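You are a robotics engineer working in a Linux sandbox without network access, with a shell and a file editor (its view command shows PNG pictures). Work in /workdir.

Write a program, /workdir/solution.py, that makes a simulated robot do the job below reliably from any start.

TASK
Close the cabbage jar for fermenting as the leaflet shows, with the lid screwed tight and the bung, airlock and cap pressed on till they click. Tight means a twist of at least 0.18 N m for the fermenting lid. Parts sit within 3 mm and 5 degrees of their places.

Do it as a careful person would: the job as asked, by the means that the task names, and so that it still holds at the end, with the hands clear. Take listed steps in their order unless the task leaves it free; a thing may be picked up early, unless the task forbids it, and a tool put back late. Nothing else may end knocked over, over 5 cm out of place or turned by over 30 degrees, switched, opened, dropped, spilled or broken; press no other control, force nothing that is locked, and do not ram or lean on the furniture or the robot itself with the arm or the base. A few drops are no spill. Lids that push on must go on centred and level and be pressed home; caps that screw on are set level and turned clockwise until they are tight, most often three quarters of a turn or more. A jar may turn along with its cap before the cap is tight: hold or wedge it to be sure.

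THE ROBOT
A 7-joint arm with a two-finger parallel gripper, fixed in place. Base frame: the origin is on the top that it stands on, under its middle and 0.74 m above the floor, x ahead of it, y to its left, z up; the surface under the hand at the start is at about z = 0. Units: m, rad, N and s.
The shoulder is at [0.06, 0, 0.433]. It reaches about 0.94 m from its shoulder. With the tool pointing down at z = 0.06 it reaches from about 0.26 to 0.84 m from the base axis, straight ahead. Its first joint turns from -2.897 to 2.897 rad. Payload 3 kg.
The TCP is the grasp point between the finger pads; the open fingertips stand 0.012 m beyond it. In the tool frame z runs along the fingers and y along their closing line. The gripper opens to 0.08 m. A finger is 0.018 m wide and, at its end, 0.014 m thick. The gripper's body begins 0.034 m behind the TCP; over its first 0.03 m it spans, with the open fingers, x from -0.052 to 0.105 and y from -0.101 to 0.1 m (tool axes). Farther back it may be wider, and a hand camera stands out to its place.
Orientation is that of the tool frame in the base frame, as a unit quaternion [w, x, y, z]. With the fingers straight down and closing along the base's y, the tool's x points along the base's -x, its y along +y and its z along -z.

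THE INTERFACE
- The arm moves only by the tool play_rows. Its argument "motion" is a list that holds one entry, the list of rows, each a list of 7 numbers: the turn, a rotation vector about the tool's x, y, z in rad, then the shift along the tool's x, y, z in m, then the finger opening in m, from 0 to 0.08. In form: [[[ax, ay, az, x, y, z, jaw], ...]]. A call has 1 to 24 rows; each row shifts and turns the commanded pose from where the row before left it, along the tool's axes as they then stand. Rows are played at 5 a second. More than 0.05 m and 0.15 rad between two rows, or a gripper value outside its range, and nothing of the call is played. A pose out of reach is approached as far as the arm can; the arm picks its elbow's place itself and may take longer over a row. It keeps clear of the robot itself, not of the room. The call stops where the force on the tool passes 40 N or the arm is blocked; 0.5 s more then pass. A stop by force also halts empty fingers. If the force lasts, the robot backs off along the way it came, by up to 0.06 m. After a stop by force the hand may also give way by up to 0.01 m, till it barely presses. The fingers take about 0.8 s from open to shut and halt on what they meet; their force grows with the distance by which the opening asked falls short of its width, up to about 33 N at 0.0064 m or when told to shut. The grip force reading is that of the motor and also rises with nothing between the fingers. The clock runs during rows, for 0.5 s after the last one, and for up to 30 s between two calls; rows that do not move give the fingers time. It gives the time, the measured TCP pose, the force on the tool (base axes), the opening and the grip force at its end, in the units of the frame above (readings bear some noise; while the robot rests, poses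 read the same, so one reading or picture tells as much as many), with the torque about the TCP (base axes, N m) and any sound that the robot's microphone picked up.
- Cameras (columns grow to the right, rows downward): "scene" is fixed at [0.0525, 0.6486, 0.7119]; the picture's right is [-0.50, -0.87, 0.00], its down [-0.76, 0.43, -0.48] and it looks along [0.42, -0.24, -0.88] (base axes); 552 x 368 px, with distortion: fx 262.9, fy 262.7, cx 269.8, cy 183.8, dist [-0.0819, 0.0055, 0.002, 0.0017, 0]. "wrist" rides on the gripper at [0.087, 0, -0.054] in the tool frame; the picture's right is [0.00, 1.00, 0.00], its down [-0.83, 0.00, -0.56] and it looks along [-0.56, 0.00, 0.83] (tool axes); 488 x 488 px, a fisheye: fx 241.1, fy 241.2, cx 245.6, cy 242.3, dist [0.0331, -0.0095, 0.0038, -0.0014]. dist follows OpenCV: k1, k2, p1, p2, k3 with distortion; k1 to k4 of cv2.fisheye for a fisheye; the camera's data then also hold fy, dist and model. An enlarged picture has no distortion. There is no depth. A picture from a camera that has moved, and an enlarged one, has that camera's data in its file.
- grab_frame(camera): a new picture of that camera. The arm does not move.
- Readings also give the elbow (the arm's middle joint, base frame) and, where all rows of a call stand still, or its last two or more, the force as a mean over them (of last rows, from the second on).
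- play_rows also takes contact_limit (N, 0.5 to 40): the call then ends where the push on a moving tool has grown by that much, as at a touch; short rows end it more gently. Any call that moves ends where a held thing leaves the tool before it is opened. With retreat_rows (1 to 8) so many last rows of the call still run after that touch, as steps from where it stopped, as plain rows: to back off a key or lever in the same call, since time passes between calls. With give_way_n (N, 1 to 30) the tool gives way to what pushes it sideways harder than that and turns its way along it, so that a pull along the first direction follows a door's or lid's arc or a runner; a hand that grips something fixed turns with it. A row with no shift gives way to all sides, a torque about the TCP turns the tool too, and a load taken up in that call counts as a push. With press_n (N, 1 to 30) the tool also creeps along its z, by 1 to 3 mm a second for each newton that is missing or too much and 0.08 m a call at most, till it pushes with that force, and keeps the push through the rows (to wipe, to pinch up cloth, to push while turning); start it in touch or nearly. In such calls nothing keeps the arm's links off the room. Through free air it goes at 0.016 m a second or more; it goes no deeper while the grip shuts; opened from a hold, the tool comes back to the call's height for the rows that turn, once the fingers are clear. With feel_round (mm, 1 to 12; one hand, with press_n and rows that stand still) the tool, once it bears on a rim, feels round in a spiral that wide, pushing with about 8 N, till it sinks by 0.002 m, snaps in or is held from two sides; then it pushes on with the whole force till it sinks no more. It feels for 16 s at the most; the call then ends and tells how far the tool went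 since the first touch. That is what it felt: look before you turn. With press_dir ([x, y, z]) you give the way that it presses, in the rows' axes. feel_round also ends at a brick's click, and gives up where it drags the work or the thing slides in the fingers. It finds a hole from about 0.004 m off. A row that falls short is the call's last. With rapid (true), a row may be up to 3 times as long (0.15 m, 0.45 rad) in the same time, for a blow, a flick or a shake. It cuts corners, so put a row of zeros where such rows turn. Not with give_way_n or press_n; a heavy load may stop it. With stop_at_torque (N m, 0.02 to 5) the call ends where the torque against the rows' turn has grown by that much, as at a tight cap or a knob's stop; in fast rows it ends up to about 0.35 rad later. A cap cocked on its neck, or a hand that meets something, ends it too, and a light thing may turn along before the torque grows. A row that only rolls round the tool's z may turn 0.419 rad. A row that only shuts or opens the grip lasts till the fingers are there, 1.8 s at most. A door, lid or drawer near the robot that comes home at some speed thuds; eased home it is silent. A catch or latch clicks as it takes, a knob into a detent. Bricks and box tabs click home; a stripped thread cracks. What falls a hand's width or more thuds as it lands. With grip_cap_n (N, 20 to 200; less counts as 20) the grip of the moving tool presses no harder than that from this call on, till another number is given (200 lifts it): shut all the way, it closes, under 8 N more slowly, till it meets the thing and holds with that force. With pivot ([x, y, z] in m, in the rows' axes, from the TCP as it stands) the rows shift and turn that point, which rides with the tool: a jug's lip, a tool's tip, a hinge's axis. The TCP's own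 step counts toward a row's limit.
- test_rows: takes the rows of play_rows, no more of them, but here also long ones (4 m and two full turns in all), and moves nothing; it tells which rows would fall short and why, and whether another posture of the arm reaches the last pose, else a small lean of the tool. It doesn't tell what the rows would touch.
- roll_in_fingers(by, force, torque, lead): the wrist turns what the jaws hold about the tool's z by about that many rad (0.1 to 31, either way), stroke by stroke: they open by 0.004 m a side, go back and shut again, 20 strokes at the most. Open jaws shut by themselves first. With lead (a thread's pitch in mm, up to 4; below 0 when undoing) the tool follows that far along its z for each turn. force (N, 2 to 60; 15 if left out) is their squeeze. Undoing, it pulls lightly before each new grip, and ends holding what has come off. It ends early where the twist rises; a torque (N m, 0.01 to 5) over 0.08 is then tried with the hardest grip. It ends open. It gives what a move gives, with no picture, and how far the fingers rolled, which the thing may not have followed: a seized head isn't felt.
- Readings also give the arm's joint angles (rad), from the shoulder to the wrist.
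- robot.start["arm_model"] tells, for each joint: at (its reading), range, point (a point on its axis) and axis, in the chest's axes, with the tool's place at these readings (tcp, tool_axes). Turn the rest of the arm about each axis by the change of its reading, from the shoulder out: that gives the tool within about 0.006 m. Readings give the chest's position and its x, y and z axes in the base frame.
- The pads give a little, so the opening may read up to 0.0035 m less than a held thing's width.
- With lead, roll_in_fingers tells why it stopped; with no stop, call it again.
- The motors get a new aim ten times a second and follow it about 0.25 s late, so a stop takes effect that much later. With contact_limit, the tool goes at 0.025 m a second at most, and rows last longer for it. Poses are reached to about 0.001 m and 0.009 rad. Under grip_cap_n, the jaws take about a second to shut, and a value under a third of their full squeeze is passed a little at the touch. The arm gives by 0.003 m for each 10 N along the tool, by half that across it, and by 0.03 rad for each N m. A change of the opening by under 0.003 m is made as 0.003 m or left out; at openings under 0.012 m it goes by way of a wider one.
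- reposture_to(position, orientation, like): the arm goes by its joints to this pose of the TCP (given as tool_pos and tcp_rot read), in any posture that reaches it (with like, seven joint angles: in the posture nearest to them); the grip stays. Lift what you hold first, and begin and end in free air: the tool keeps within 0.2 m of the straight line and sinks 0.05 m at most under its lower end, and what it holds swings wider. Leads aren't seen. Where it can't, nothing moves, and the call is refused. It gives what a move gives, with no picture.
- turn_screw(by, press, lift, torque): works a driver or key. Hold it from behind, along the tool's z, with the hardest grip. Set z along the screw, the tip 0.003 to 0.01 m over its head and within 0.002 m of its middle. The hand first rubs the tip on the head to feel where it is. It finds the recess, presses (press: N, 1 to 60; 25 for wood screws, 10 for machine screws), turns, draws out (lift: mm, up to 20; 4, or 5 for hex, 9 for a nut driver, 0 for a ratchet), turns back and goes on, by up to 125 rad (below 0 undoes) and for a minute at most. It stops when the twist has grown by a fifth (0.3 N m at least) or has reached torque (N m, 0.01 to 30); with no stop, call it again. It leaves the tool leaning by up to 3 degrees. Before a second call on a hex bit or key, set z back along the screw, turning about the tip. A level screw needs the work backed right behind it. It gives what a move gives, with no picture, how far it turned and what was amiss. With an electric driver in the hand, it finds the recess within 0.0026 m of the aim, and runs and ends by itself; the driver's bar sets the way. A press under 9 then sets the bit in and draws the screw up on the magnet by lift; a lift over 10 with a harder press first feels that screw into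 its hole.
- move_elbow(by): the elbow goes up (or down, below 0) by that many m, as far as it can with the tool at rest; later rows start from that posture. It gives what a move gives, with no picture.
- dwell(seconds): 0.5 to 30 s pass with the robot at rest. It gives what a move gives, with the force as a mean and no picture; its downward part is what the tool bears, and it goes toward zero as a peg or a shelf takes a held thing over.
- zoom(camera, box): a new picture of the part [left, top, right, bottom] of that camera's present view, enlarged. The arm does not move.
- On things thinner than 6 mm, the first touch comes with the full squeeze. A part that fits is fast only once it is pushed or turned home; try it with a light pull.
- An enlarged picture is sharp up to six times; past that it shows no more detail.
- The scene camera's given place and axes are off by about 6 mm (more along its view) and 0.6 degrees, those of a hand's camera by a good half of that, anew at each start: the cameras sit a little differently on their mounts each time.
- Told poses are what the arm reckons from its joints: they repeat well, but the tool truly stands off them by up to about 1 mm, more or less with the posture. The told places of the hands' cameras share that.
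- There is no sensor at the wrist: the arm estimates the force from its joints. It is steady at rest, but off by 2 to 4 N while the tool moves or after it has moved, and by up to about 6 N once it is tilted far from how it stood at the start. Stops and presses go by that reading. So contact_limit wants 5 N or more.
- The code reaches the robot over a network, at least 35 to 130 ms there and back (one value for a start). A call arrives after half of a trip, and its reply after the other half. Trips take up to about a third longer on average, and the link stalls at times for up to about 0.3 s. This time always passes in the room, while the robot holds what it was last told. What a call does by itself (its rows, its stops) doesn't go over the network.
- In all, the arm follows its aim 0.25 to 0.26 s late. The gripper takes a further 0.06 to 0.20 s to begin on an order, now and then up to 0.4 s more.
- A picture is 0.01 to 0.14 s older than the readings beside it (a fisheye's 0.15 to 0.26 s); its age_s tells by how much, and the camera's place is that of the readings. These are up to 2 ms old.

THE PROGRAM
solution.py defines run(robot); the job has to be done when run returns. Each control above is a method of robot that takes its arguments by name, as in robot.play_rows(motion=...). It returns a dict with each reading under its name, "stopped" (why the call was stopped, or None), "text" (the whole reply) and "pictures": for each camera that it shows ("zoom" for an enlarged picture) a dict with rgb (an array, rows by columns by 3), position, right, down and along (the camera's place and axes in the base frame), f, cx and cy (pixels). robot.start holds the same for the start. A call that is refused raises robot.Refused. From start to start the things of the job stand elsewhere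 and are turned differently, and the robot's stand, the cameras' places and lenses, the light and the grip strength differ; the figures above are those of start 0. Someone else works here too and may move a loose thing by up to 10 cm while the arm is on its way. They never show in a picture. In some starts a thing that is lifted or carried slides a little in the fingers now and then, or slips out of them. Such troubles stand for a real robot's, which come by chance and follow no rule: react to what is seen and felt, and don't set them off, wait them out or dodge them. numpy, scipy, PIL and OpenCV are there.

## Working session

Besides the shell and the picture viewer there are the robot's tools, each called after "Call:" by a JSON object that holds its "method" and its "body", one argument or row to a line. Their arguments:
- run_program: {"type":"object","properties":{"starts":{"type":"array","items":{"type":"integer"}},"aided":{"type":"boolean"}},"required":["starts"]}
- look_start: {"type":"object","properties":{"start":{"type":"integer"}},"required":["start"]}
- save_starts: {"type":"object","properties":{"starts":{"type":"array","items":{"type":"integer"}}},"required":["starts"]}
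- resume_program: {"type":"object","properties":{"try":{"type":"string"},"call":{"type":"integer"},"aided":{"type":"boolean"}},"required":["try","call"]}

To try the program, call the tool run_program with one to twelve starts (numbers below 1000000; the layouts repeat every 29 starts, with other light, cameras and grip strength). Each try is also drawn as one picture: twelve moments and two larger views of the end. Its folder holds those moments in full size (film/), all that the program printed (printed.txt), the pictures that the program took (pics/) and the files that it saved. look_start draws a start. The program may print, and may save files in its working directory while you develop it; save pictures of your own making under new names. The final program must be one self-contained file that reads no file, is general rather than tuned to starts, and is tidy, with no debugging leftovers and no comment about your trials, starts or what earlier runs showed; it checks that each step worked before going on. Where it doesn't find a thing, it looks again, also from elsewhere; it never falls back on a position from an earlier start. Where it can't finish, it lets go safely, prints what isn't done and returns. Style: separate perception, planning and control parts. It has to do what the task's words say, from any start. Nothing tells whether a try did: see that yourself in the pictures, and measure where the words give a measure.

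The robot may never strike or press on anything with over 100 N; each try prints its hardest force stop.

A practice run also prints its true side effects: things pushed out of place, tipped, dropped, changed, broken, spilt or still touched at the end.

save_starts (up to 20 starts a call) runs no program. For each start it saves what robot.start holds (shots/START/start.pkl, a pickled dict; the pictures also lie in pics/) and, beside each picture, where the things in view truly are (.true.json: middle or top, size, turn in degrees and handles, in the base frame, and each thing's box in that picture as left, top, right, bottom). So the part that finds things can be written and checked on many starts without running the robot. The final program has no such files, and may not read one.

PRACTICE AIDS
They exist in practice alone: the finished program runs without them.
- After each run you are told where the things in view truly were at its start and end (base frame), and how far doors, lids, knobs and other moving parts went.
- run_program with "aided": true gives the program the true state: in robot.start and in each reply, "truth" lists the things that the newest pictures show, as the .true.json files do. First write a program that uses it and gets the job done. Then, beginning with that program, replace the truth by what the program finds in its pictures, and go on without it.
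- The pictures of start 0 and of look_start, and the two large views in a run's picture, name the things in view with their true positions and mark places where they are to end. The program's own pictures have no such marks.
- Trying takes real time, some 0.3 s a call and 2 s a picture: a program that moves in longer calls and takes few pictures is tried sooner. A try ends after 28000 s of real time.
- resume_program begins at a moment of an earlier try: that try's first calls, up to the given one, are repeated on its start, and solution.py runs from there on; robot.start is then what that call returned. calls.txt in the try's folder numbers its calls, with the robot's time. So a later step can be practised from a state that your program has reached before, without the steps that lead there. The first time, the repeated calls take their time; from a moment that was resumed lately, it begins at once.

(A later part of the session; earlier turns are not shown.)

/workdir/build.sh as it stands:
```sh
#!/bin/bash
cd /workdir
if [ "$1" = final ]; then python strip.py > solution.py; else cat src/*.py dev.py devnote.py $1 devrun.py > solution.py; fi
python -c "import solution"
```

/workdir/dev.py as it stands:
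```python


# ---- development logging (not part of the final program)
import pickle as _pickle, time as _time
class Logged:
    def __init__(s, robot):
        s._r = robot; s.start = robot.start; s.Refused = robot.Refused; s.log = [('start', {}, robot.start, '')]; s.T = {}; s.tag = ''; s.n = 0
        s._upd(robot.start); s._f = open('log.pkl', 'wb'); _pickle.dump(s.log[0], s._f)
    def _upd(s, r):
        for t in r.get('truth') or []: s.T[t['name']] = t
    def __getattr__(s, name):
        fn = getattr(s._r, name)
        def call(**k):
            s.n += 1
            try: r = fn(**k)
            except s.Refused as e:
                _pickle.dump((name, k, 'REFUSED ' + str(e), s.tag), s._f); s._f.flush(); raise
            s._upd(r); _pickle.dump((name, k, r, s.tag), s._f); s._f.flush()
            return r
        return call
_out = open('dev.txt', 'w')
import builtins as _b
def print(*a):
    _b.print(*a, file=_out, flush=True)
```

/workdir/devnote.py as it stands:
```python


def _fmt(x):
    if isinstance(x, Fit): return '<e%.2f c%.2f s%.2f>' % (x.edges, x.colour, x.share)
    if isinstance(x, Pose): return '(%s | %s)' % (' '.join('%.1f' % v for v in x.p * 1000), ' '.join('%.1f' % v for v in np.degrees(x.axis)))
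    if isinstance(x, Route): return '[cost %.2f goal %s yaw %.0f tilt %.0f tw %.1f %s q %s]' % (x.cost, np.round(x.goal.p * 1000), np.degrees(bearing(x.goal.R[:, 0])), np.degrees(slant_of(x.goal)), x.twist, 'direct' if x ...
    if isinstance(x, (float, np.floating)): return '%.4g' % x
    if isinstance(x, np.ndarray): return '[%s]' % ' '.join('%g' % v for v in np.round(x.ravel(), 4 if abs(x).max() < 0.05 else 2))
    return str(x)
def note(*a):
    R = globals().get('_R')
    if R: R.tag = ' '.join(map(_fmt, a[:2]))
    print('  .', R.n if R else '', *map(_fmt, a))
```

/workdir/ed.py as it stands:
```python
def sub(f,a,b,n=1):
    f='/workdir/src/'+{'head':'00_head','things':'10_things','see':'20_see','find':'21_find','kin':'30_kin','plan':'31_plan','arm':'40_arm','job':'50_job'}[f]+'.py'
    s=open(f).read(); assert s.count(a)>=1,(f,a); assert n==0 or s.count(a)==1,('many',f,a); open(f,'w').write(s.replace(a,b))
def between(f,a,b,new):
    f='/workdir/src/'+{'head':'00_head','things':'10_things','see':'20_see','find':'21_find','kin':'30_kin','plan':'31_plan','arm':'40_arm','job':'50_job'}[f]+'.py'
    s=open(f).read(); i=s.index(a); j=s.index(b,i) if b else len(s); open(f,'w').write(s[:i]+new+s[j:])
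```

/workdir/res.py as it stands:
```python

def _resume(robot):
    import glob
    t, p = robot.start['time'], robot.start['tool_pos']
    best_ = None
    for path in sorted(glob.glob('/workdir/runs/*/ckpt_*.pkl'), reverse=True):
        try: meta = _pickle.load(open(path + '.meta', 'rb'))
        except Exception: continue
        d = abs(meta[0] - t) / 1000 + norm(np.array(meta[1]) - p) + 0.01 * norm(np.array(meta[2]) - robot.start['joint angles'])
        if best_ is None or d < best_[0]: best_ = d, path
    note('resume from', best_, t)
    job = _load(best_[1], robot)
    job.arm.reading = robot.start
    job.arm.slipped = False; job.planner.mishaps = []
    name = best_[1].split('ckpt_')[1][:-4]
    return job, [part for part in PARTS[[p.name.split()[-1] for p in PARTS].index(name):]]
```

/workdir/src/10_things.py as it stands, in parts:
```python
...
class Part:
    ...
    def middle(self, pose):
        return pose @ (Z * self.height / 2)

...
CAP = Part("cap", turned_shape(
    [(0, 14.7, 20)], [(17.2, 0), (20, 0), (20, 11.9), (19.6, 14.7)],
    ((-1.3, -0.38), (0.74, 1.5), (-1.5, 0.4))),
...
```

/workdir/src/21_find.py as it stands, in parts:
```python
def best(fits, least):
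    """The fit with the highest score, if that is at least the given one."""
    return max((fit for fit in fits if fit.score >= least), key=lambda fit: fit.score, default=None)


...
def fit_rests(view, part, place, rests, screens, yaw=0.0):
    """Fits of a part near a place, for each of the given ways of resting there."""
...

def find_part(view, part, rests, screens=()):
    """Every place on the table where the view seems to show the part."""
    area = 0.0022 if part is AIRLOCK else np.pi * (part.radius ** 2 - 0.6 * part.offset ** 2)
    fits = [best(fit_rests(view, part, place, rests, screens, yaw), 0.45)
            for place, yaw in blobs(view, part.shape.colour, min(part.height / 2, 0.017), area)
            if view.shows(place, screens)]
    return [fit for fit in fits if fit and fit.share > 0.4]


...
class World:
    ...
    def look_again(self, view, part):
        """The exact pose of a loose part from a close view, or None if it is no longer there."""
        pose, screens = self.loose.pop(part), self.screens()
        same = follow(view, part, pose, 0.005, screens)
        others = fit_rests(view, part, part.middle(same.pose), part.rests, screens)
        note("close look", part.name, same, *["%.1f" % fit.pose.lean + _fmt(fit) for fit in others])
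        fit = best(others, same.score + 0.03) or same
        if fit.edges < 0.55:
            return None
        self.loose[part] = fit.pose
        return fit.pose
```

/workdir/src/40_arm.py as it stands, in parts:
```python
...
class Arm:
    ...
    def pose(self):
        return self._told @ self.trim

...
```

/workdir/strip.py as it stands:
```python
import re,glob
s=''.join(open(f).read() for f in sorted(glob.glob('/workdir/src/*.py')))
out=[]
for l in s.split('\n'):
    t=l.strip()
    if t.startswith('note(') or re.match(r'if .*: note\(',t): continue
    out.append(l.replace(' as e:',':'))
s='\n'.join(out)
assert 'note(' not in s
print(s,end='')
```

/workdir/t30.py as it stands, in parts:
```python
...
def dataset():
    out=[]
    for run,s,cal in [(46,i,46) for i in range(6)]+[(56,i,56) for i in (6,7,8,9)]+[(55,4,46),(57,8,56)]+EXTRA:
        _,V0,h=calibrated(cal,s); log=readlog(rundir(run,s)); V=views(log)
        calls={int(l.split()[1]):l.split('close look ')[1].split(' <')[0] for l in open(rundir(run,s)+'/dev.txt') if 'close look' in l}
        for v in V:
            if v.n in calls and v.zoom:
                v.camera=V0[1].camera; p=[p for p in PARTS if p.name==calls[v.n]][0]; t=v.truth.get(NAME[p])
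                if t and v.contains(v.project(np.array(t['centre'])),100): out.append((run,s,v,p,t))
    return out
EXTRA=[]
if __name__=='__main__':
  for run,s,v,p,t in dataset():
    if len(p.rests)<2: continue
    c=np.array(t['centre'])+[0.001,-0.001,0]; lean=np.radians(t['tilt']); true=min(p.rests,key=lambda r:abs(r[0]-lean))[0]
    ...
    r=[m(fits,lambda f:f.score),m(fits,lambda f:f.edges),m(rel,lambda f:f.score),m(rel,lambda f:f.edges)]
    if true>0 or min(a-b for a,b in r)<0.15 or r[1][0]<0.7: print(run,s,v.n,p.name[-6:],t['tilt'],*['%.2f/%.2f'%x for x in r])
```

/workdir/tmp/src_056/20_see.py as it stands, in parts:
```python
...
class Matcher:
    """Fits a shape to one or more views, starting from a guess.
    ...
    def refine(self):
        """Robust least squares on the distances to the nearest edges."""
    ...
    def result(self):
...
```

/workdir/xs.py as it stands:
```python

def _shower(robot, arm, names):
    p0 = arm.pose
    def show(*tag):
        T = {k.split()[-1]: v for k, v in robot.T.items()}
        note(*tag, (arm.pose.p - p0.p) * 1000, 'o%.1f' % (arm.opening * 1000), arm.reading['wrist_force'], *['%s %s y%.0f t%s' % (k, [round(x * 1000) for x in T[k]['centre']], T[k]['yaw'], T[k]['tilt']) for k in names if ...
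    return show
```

View /workdir/tmp/m1.png

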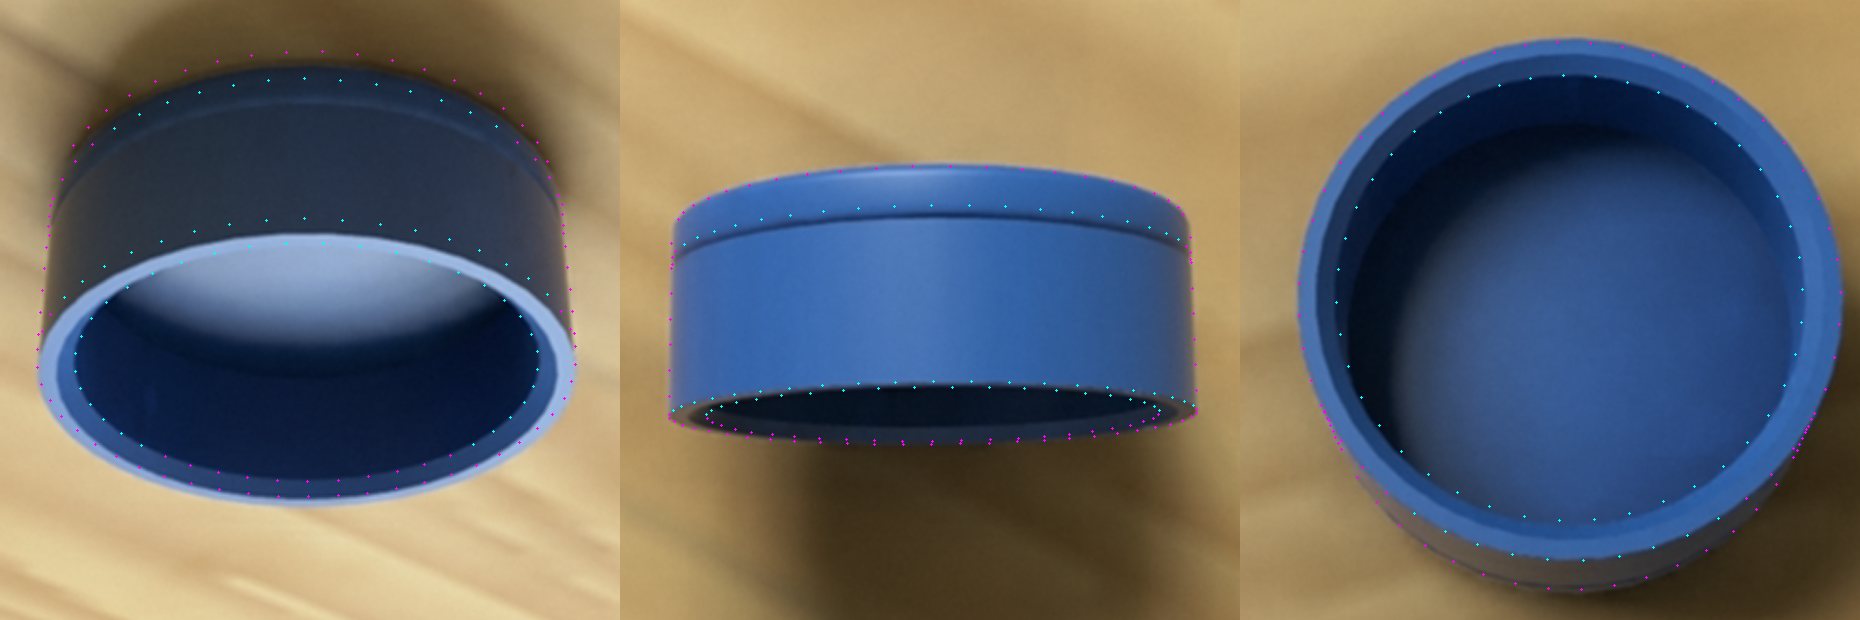

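```bash
cd /workdir; cat > e8.py <<'E'
from ed import *
sub('things','[(17.2, 0), (20, 0), (20, 11.9), (19.6, 14.7)]','[(18.5, 0), (20, 0), (20, 11.5), (19.6, 14.7)]')
sub('find','''def find_part(view''','''def rated(view, part, pose, screens):
    """How well a part fits at a pose, allowing for small errors in the camera's place."""
    slack = (0.001, 0.001, 0.001, 0.015, 0.015, 0.015)
    fit = Matcher([view], part.shape, pose, slack, pivot=part.middle(pose), screens=screens).refine().result()
    return replace(fit, pose=pose)


def find_part(view''')
between('find','''        others = fit_rests(''','''        self.loose[part] = fit.pose
        return fit.pose''','''        others = fit_rests(view, part, part.middle(same.pose), part.rests, screens)
        same, *others = (rated(view, part, fit.pose, screens) for fit in [same] + others)
        note("close look", part.name, same, *["%.1f" % fit.pose.lean + _fmt(fit) for fit in others if fit.score > 0.5])
        fit = best(others, same.score + 0.03) or same
        if fit.edges < 0.6:
            return None
''')
E
python e8.py; sed -i "s/if len(p.rests)<2: continue/if len(p.rests)<2:\n        c=np.array(t['centre']); f=best(fit_rests(v,p,c,p.rests,()),0); g=rated(v,p,f.pose,())\n        if g.edges<0.8: print(run,s,v.n,p.name,_fmt(f),_fmt(g))\n        continue/; s/if true>0 or min/if (true>0 and s!=9) or min/" t30.py; python t30.py
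```

```text
bash:  8876 Killed                     python t30.py
```

```bash
cd /workdir; free -m | head -2; python - <<'E'
s=open('t30.py').read()
s=s.replace("    out=[]\n","").replace("out.append((run,s,v,p,t))","yield (run,s,v,p,t)").replace("    return out\n","")
open('t30.py','w').write(s)
E
python t30.py
```

```text
               total        used        free      shared  buff/cache   available
Mem:            3984         264        3818          13          49        3719
46 1 33 r disc 0 0.74/0.36 0.61/0.34 0.90/0.36 0.88/0.34
46 1 67 weight 0 0.66/0.41 0.67/0.37 0.79/0.39 0.95/0.34
46 1 102 m seal 0 0.85/0.73 0.73/0.47 0.99/0.79 1.00/0.61
46 1 441 bell 0 0.90/0.76 0.84/0.71 0.97/0.82 0.98/0.72
46 1 463 bell 0 0.91/0.79 0.84/0.75 0.95/0.80 0.92/0.77
46 3 363 bell 0 0.88/0.76 0.89/0.80 0.89/0.75 0.89/0.79
46 3 385 bell 0 0.97/0.82 0.95/0.76 0.97/0.84 0.95/0.74
46 3 419 cap 0 0.77/0.64 0.80/0.62 0.79/0.63 0.85/0.62
46 4 198 lid <e0.06 c0.03 s1.00> <e0.06 c0.03 s1.00>
46 5 435 bell 0 0.93/0.79 0.91/0.76 0.97/0.82 0.98/0.82
56 7 331 bell 0 0.92/0.75 0.87/0.69 0.94/0.80 0.91/0.77
56 7 365 cap 0 0.80/0.65 0.85/0.64 0.80/0.65 0.87/0.65
56 8 325 bell 0 0.89/0.76 0.98/0.80 0.90/0.75 0.98/0.79
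56 9 319 airlock <e0.77 c0.30 s1.00> <e0.75 c0.28 s1.00>
55 4 93 bung 58 0.94/0.64 0.88/0.40 0.94/0.64 0.89/0.39
57 8 20 bell 0 0.78/0.62 0.84/0.71 0.81/0.61 0.87/0.69
57 8 52 cap 0 0.75/0.62 0.88/0.58 0.77/0.62 0.92/0.58
57 8 78 cap 180 0.77/0.54 0.92/0.61 0.76/0.54 0.93/0.61
57 8 100 cap 90 0.86/0.31 0.87/0.21 0.86/0.30 0.88/0.21
57 8 109 cap 90 0.78/0.16 0.92/0.16 0.78/0.17 0.94/0.18
57 8 153 cap 90 0.85/0.29 0.85/0.20 0.85/0.28 0.88/0.20
57 8 308 r disc 123 0.64/0.10 0.97/0.11 0.63/0.10 0.97/0.10
57 8 317 r disc 123 0.86/0.13 0.97/0.14 0.87/0.12 0.98/0.14
```

```bash
cd /workdir; ./build.sh "res.py xs.py x7.py"; grep -n -B12 -A6 "no clear way" runs/055_start4/dev.txt | cut -c1-200 | tail -45
```

```text
51-  . 136 route [cost 0.42 goal [469.  95. 400.] yaw -167 tilt 13 tw 0.0 direct q [ 0.2 -0.2  0.   2.4  0.   1.2  0. ]]
52-  . 139 route [cost 0.81 goal [ 434. -191.  400.] yaw 2 tilt -6 tw 0.0 direct q [ 0.4 -0.4 -0.8  2.4 -0.4  1.1 -3.3]]
53-  . 142 route [cost 0.42 goal [ 434. -191.  400.] yaw 153 tilt 13 tw 0.0 direct q [-0.5 -0.2  0.   2.4  0.   1.2  0. ]]
54-  . 145 route [cost 0.81 goal [ 223. -387.  400.] yaw -38 tilt -6 tw 0.0 direct q [-0.3 -0.4 -0.8  2.4 -0.4  1.1 -3.3]]
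55-  . 148 route [cost 0.42 goal [ 223. -387.  400.] yaw 113 tilt 13 tw 0.0 direct q [-1.2 -0.2  0.   2.4  0.   1.2  0. ]]
56-bung: the bung is nowhere to be seen
57-  . 152 route [cost 0.42 goal [311. 336. 400.] yaw -127 tilt 13 tw 0.0 direct q [ 0.9 -0.2  0.   2.4  0.   1.2  0. ]]
58-  . 156 route [cost 0.81 goal [311. 336. 400.] yaw 82 tilt -6 tw 0.0 direct q [ 1.8 -0.4 -0.8  2.4 -0.4  1.1 -3.3]]
59-  . 159 route [cost 0.42 goal [145. 594. 400.] yaw -98 tilt 13 tw 0.0 direct q [1.4 0.3 0.  1.7 0.  1.4 0. ]]
60-  . 162 route [cost 0.42 goal [606. 249. 400.] yaw -155 tilt 13 tw 0.0 direct q [0.4 0.3 0.  1.7 0.  1.4 0. ]]
61-  . 165 route [cost 0.81 goal [ 36. 419. 400.] yaw 122 tilt -6 tw 0.0 direct q [ 2.5 -0.4 -0.8  2.4 -0.4  1.1 -3.3]]
62-  . 169 route [cost 0.42 goal [ 36. 419. 400.] yaw -87 tilt 13 tw 0.0 direct q [ 1.6 -0.2  0.   2.4  0.   1.2  0. ]]
63:bung: the hand finds no clear way
64:bung: the hand finds no clear way
65:bung: the hand finds no clear way
66-Stopped: the bung could not be put on. Not done: bung, airlock, bell, cap.
67-  . 174 cpu 21.75
```

```bash
cd /workdir && ls && wc -l src/*.py && cat build.sh
```

```text
__pycache__
body.py
build.sh
collect.py
colstat.py
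data.py
dev.py
dev.txt
devnote.py
devrun.py
dv.py
e1.py
e2.py
e3.py
e4.py
e5.py
e6.py
e7.py
e8.py
ed.py
ev.py
kin0.py
lg.py
lib0.py
meas.py
meas2.py
meas3.py
mkmeta.py
n.sh
pics
prof.py
res.py
runs
sh.py
shots
show.py
solution.py
src
start0
strip.py
t1.py
t10.py
t11.py
t12.py
t13.py
t14.py
t15.py
t16.py
t17.py
t18.py
t19.py
t2.py
t20.py
t21.py
t22.py
t23.py
t24.py
t25.py
t26.py
t27.py
t28.py
t29.py
t3.py
t30.py
t31.py
t4.py
t5.py
t6.py
t7.py
t8.py
t9.py
tmp
tools.py
top.py
tr.py
tr2.py
tr3.py
tr4.py
x1.py
x2.py
x3.py
x4.py
x5.py
x6.py
x7.py
xs.py
  121 src/00_head.py
  240 src/10_things.py
  331 src/20_see.py
  309 src/21_find.py
   96 src/30_kin.py
  315 src/31_plan.py
  180 src/40_arm.py
  415 src/50_job.py
 2007 total
#!/bin/bash
cd /workdir
if [ "$1" = final ]; then python strip.py > solution.py; else cat src/*.py dev.py devnote.py $1 devrun.py > solution.py; fi
python -c "import solution"
```

```bash
cd /workdir && cat src/50_job.py
```

```text
@dataclass
class Load:
    """What the fingers hold."""
    part: Part
    hold: Pose      # the tool's pose in the part's frame
    origin: Route   # by which it was taken
    width: float    # the opening as it read when the grip was taken


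class Handler:
    """Moves the hand about, finds loose parts, picks them up and puts them down."""

    def __init__(self, robot):
        self.arm, self.world = Arm(robot), World()
        self.eyes = Eyes(robot, self.arm)
        self.planner = Planner(Kinematics(robot.start), self.world)
        self.route = None
        self.load = None

    def enter(self, routes):
        """Goes to the top of the first route that the robot confirms, and returns that route."""
        self.leave()
        points = hand_points(round(self.arm.opening, 2))
        if self.load:
            points = np.r_[points, load_points(self.load.part, self.load.hold)]
        for route in itertools.islice(routes, 10):
            note("route", route)
            hops = self.planner.transit(self.arm.joints, route.posture, points)
            if hops and all(self.arm.jump(*hop) for hop in hops):
                if not route.lead.any() or self.arm.can_follow(route.stations()[-2::-1]):
                    return route
        raise Trouble("the hand finds no clear way")

    def descend(self, route):
        self.route = route
        if not self.load:
            self.arm.jaw = route.opening
        self.arm.move(route.near + 0.15 * route.rise)
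        self.arm.move(route.near, step=0.012)

    def lift(self):
        """Goes back up the last stretch of the present route. A part that sticks on the jar is left there."""
        here, route, load = self.arm.pose, self.route, self.load
        below_near = route.near.p[2] - here.p[2]
        if load and here.p[2] > 0.1 and below_near > 0.006:
            self.arm.move(here + 0.006 * Z, step=0.002)
            if self.arm.pull > 9:
                self.arm.move(here, step=0.002)
                self.let_go(route.opening)
                raise Trouble(f"the {load.part.name} sticks on the jar")
        if below_near > 0.002:
            self.arm.move(here + route.lead * below_near / route.lead[2], step=0.015)

    def leave(self):
        """Goes back up the present route, from wherever on it the hand is."""
        if self.route:
            self.lift()
            self.arm.move(Pose(self.route.top.p, self.arm.pose.R))
            self.route = None

    def wanted(self):
        return [part for part in PARTS
                if part not in self.world.fitted and not (self.load and self.load.part is part)]

    def look_from(self, routes):
        """A wide view from the best of some outlooks, as a list; empty if none can be reached."""
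        try:
            self.enter(routes)
        except Trouble:
            return []
        return [self.eyes.wide()]

    def seek(self, part):
        """The pose of a loose part; if that is not known, looks from more and more places."""
        azimuth = bearing(self.world.last_seen.get(part, self.world.holder).p - self.planner.kinematics.foot)
        outlooks = [(0, 0.42, False), (0, 0.42, True), (0.5, 0.6, False), (-0.5, 0.6, False)]
        outlooks += [(swing, 0.42, inward) for swing in (0.7, -0.7, 1.4, -1.4, -2.1) for inward in (True, False)]
        views = []
        for swing, radius, inward in outlooks:
            if part not in self.world.loose:
                views = views[-1:] + self.look_from(self.planner.over_table(azimuth + swing, radius, inward))
                self.world.study(views, self.wanted())
        if part not in self.world.loose:
            raise Trouble(f"the {part.name} is nowhere to be seen")
        return self.world.loose[part]

    def take(self, part):
        """Picks a part up. Returns whether it is held so that it can go on the jar."""
        for _ in range(6):
            pose = self.seek(part)
            route = self.enter(self.planner.to_part(part, pose))
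            if self.world.study([self.eyes.wide()], self.wanted()):
                continue
            self.descend(route)
            seen = self.world.look_again(self.eyes.close(part.middle(pose), part.shape.size / 2 + 0.03), part)
            if seen:
                hold = pose.inverse() @ route.goal
                shift, angle = route.goal.gap(seen @ hold)
                note("correction", shift, angle, route.gap)
                if shift + 0.1 * angle < min(0.008, 0.001 + route.gap / 2):
                    self.route = replace(route, goal=seen @ hold)
                    self.close_on(part, seen)
                    del self.world.loose[part]
                    self.leave()
                    return route.direct
        raise Trouble(f"the {part.name} is never where it was last seen")

    def close_on(self, part, pose):
        """Goes down the last stretch of the present route and shuts the fingers on a part."""
        route = self.route
        self.arm.move(route.goal + 0.6 * route.lead, step=0.012)
        if any(self.arm.feel(route.goal + share * route.lead, 9) for share in (0.15, 0)):
            raise Trouble(f"the hand touched something on its way to the {part.name}")
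        self.arm.grip(part.squeeze)
        note("gripped", part.name, self.arm.opening, self.arm.reading["grasp_force"], self.arm.pose.p - route.goal.p)
        if not part.width - 0.0045 < self.arm.opening < route.opening - 0.003:
            raise Trouble(f"the fingers shut to {1000 * self.arm.opening:.0f} mm, which is not the {part.name}")
        self.load = Load(part, pose.inverse() @ route.goal, route, self.arm.opening)

    def see_hold(self, **options):
        """How the part sits between the fingers now, or None if it does not show there."""
        load = self.load
        view = self.eyes.close(load.part.middle(self.arm.pose @ load.hold.inverse()), load.part.shape.size / 2 + 0.025)
        return find_in_hand(view, load.part, load.hold, **options)

    def check_hold(self):
        hold = self.see_hold()
        if hold is None:
            raise Trouble(f"the {self.load.part.name} does not show between the fingers")
        self.load.hold = hold

    def still_holds(self):
        """A slip that the robot told of is checked by eye: a lightly held part can set off a false alarm."""
        return (self.load and self.arm.opening > self.load.width - 0.002
                and (not self.arm.slipped or self.see_hold()))

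    def let_go(self, opening):
        self.arm.grip(opening)
        self.load = None

    def put_down(self):
        """Sets the held part down where it is easy to take again, or else where it came from."""
        load = self.load
        try:
            route = self.enter(self.planner.to_table(load.part, load.hold, load.origin.opening))
        except Trouble:
            route = self.enter([load.origin])
        self.descend(route)
        self.arm.feel(route.goal + 0.0005 * -Z, 6)
        rest = settled(load.part, route.goal @ load.hold.inverse())
        self.world.loose[load.part] = self.world.last_seen[load.part] = rest
        self.let_go(route.opening)
        self.leave()


# ======================================================================================
# The job
# ======================================================================================

class Job(Handler):
    """Builds the jar up part by part."""

    ATTEMPTS = 5
    NUDGES = [0.00055 * np.sqrt(k) * heading(2.4 * k) for k in range(10)]

    def survey(self):
        """Finds the jar, sets the hand camera right on its holder, and looks over the table."""
        foot, views = self.planner.kinematics.foot, [self.eyes.first["wrist"]]
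        fit = find_holder(views[0]) or find_holder(self.eyes.first["scene"])
        azimuth = bearing(self.arm.pose.p - foot)
        for stop in sorted(np.arange(-2.1, 2.2, 0.6), key=lambda angle: abs(angle - azimuth)):
            if not fit:
                fit = best([find_holder(view) for view in self.look_from(self.planner.over_table(stop, 0.42))], 0)
        if not fit:
            raise Trouble("the jar is nowhere to be seen")
        self.world.holder = fit.pose
        azimuth = bearing(fit.pose.p - foot)
        for swing, radius in ((0.9, 0.42), (0.4, 0.55), (-1.5, 0.38), (-0.85, 0.42), (-0.2, 0.42)):
            views += self.look_from(self.planner.over_table(azimuth + swing, radius))
        fit = best([find_holder(view) for view in views[-2:]], 0) or fit
        self.world.holder = fit.pose
        for _ in range(2):
            close = self.jar_views((1, 0, -1), self.world.holder.p + 0.04 * Z, 0.13)
            holder = calibrate(self.world.holder, close, views)
            if holder:
                self.world.holder = holder
                self.world.see_neck(close[::2])
                note("holder", holder, self.eyes.cameras["wrist"].error)
                self.world.study(views, PARTS)
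                return
        raise Trouble("the views of the jar's holder do not agree")

    def jar_views(self, sides, point, radius):
        views = []
        for side in sides:
            self.enter(self.planner.over_jar(side))
            views.append(self.eyes.close(point, radius))
        return views

    def fetch(self, part):
        for _ in range(6):
            if self.take(part):
                return
            self.put_down()
        raise Trouble(f"there is no grip on the {part.name} that fits the jar")

    def insert(self, part):
        """Lowers the held part on to its seat; where it sticks, tries again a little to the side."""
        route = self.enter(self.planner.to_jar(part, self.load.hold))
        seated = route.goal @ self.load.hold.inverse()
        self.descend(route)
        self.arm.clicked = False
        for nudge in self.NUDGES:
            self.check_hold()
            self.route = replace(route, goal=(seated + nudge) @ self.load.hold)
            if self.lower(part, seated + nudge):
                self.world.fitted[part] = seated
                return
            self.lift()
        raise Trouble(f"the {part.name} does not go on")

    def lower(self, part, pose):
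        """Brings the held part down to a pose, slowly enough not to jolt the jar. Returns whether it got there.

        The bung first finds its hole in the soft grip, and is then gripped hard and pressed in.
        """
        hold, above = self.load.hold, part.mouth - pose.p[2]
        goal = pose @ hold
        self.arm.move(goal + Z * (above + 0.011))
        if self.arm.pose.gap(goal)[1] < 0.012:
            goal = Pose(pose.p, self.arm.pose.R @ hold.R.T) @ hold
        for gap in (0.008, 0.005, 0.0025):
            self.arm.move(goal + Z * (above + gap))
        note("at mouth", (self.arm.pose.p - goal.p) * 1000, (self.arm.pose @ hold.inverse()).lean)

        def arrived():
            note("lowered", (self.arm.pose.p - goal.p) * 1000, self.arm.reading["wrist_force"], self.arm.clicked)
            return self.arm.clicked or self.arm.pose.p[2] - goal.p[2] < part.play

        if part is BUNG:
            self.arm.feel(goal + Z * (above - 0.003), 10, step=0.0005)
            self.arm.grip(0.0)
            self.press()
            return arrived()
        for _ in range(2):
            self.arm.feel(goal, 6, step=0.001)
            if arrived():
                return True
        return False

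    def take_fitted(self, part):
        """Takes a new grip from above on a part that is on the jar."""
        pose = self.world.fitted[part]
        self.descend(self.enter(self.planner.to_fitted(part, pose)))
        self.close_on(part, pose)

    def turned(self):
        """How far the hand has turned clockwise from the goal of its route."""
        middle = self.route.twist / 2
        return middle + wrap(bearing(self.route.goal.R[:, 0]) - bearing(self.arm.pose.R[:, 0]) - middle)

    def arc(self, angle, step, rise=0.0):
        """Poses about the held part's axis, from the present turn of the hand to the given one."""
        goal = self.route.goal.at_height(self.arm.pose.p[2] + rise)
        angles = np.linspace(self.turned(), angle, 2 + int(abs(angle - self.turned()) / step))
        return [goal.turned(-Z * angle, (goal @ self.load.hold.inverse()).p) for angle in angles[1:]]

    def grip_again(self, squeeze):
        """Opens the fingers, turns back to where the twist began, and shuts them evenly on the part."""
        load = self.load
        self.arm.grip(load.part.width + 0.016)
        self.arm.sweep(self.arc(0.0, 0.14, rise=0.003))
        seen = self.see_hold(play=0.002)
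        if seen is None:
            raise Trouble(f"the {load.part.name} does not show on the jar")
        self.route.goal = Pose(self.arm.pose @ seen.inverse().p, self.route.goal.R @ load.hold.R.T) @ load.hold
        self.arm.settle(self.route.goal)
        note("settled", self.route.goal.local(self.arm.pose.p) * 1000)
        self.arm.grip(squeeze)
        note("gripped again", self.route.goal.local(self.arm.pose.p) * 1000, self.arm.opening, self.arm.reading["grasp_force"], self.arm.reading["wrist_force"])
        if abs(self.arm.opening - load.part.width) > 0.0045:
            raise Trouble(f"the fingers missed the {load.part.name}")

    def screw_tight(self):
        """Turns the lid until the torque stops it, and stops it again as soon as it is turned on."""
        was_stopped, total = False, 0.0
        while total < 16:
            if self.turned() > self.route.twist - 0.2:
                self.grip_again(LID.squeeze)
            start, (step, torque) = self.turned(), (0.04, 0.5) if was_stopped else (0.1, 0.4)
            stopped = self.arm.twist(self.arc(min(start + 23.5 * step, self.route.twist), step), 6, torque)
            angle, height = self.turned() - start, (self.arm.pose @ self.load.hold.inverse()).p[2] - LID.seat
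            note("twist", angle, stopped, height * 1000, self.arm.reading["torque"], self.arm.opening)
            if stopped and was_stopped and angle < 0.35:
                if height > 0.003:
                    raise Trouble("the lid jams before it is down")
                return
            was_stopped, total = stopped, total + max(angle, 0.3)
        raise Trouble("the lid turns without getting tight")

    def press(self):
        """Presses ever harder, until there is a click."""
        for force in (10, 15, 20, 25, 30):
            if not self.arm.clicked:
                self.arm.press(force)
                note("pressed", force, (self.arm.pose.p - self.route.goal.p) * 1000, self.arm.reading["wrist_force"], self.arm.clicked)
        self.arm.ease_off()
        note("eased", (self.arm.pose.p - self.route.goal.p) * 1000, self.arm.reading["wrist_force"])

    def press_home(self, part):
        if part is BUNG:
            self.turn_to_click(part)
        self.press()
        if not self.arm.clicked:
            raise Trouble(f"the {part.name} does not click")

    def turn_to_click(self, part):
        """Turns a part in its seat. The grip is light, so that its snap does not jolt what lies in the jar."""
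        stroke = np.linspace(0, self.route.twist, 1 + int(abs(self.route.twist) / 0.2))[1:]
        for angle in itertools.islice(itertools.cycle(stroke), 12):
            if self.arm.clicked:
                return
            if angle == stroke[0]:
                self.grip_again(part.width - 0.0018)
            self.arm.sweep(self.arc(angle, 0.11))
            note("turned", angle, (self.arm.pose.p - self.route.goal.p) * 1000, self.arm.reading["wrist_force"], self.arm.reading["grasp_force"], self.arm.clicked)
        self.grip_again(0.0)

    def inspect(self, part):
        """Looks at the jar from two sides, and notes whether and where it carries the part."""
        self.world.fitted.pop(part, None)
        seat = self.world.seat(part)
        views = self.jar_views((1, -1), part.middle(seat), part.shape.size / 2 + 0.035)
        if part in (DISC, WEIGHT):
            self.world.see_neck(views)
        pose = find_on_jar(views, part, seat)
        if pose:
            self.world.fitted[part] = pose

    def put_on(self, part):
        """One attempt at a step of the leaflet."""
        if part in self.world.fitted:
            centred = self.world.centred(part)
            self.take_fitted(part)
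            if not centred:
                del self.world.fitted[part]
                self.insert(part)
        else:
            self.fetch(part)
            self.insert(part)
            if part is AIRLOCK and not self.arm.clicked:
                self.let_go(part.width + part.ease)
                self.take_fitted(part)
        if part is LID:
            self.screw_tight()
        elif part in (BUNG, AIRLOCK, CAP):
            self.press_home(part)
        self.let_go(part.width + part.ease)
        self.inspect(part)
        if part not in self.world.fitted:
            raise Trouble(f"the {part.name} does not show on the jar")
        if not (self.arm.clicked if part in (BUNG, AIRLOCK, CAP) else self.world.seated(part)):
            raise Trouble(f"the {part.name} does not sit right")

    def recover(self, part):
        """Gets the hand empty and up after a mishap, and finds out if the part is on the jar."""
        load, place = self.load, self.arm.pose.p
        if self.route:
            self.planner.mishaps.append(self.route.goal)
        if part not in self.world.fitted and self.still_holds():
            self.put_down()
            self.world.study([self.eyes.wide()], [part])
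        else:
            self.let_go(max(self.arm.jaw, part.width + part.ease))
            self.leave()
            if load:
                self.world.last_seen[part] = Pose(place)
        if part not in self.world.loose and norm(flat(place - self.world.holder.p)) < 0.1:
            self.inspect(part)

    def complete(self, part):
        for attempt in range(self.ATTEMPTS):
            try:
                if attempt:
                    self.recover(part)
                self.put_on(part)
                return
            except Trouble as trouble:
                print(f"{part.name}: {trouble}")
        raise Trouble(f"the {part.name} could not be put on")

    def give_up(self, part):
        """Leaves the hand empty and clear of everything, as far as that can be done."""
        for _ in range(2):
            try:
                self.recover(part)
                return
            except Trouble as trouble:
                print(f"While letting go: {trouble}")


def run(robot):
    job, todo = Job(robot), list(PARTS)
    try:
        job.survey()
        while todo:
            note("=====", todo[0].name)
            job.complete(todo[0])
            todo.pop(0)
        print("The jar is closed.")
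    except Trouble as trouble:
        print(f"Stopped: {trouble}. Not done: {', '.join(part.name for part in todo)}.")
        job.give_up(todo[0])
```

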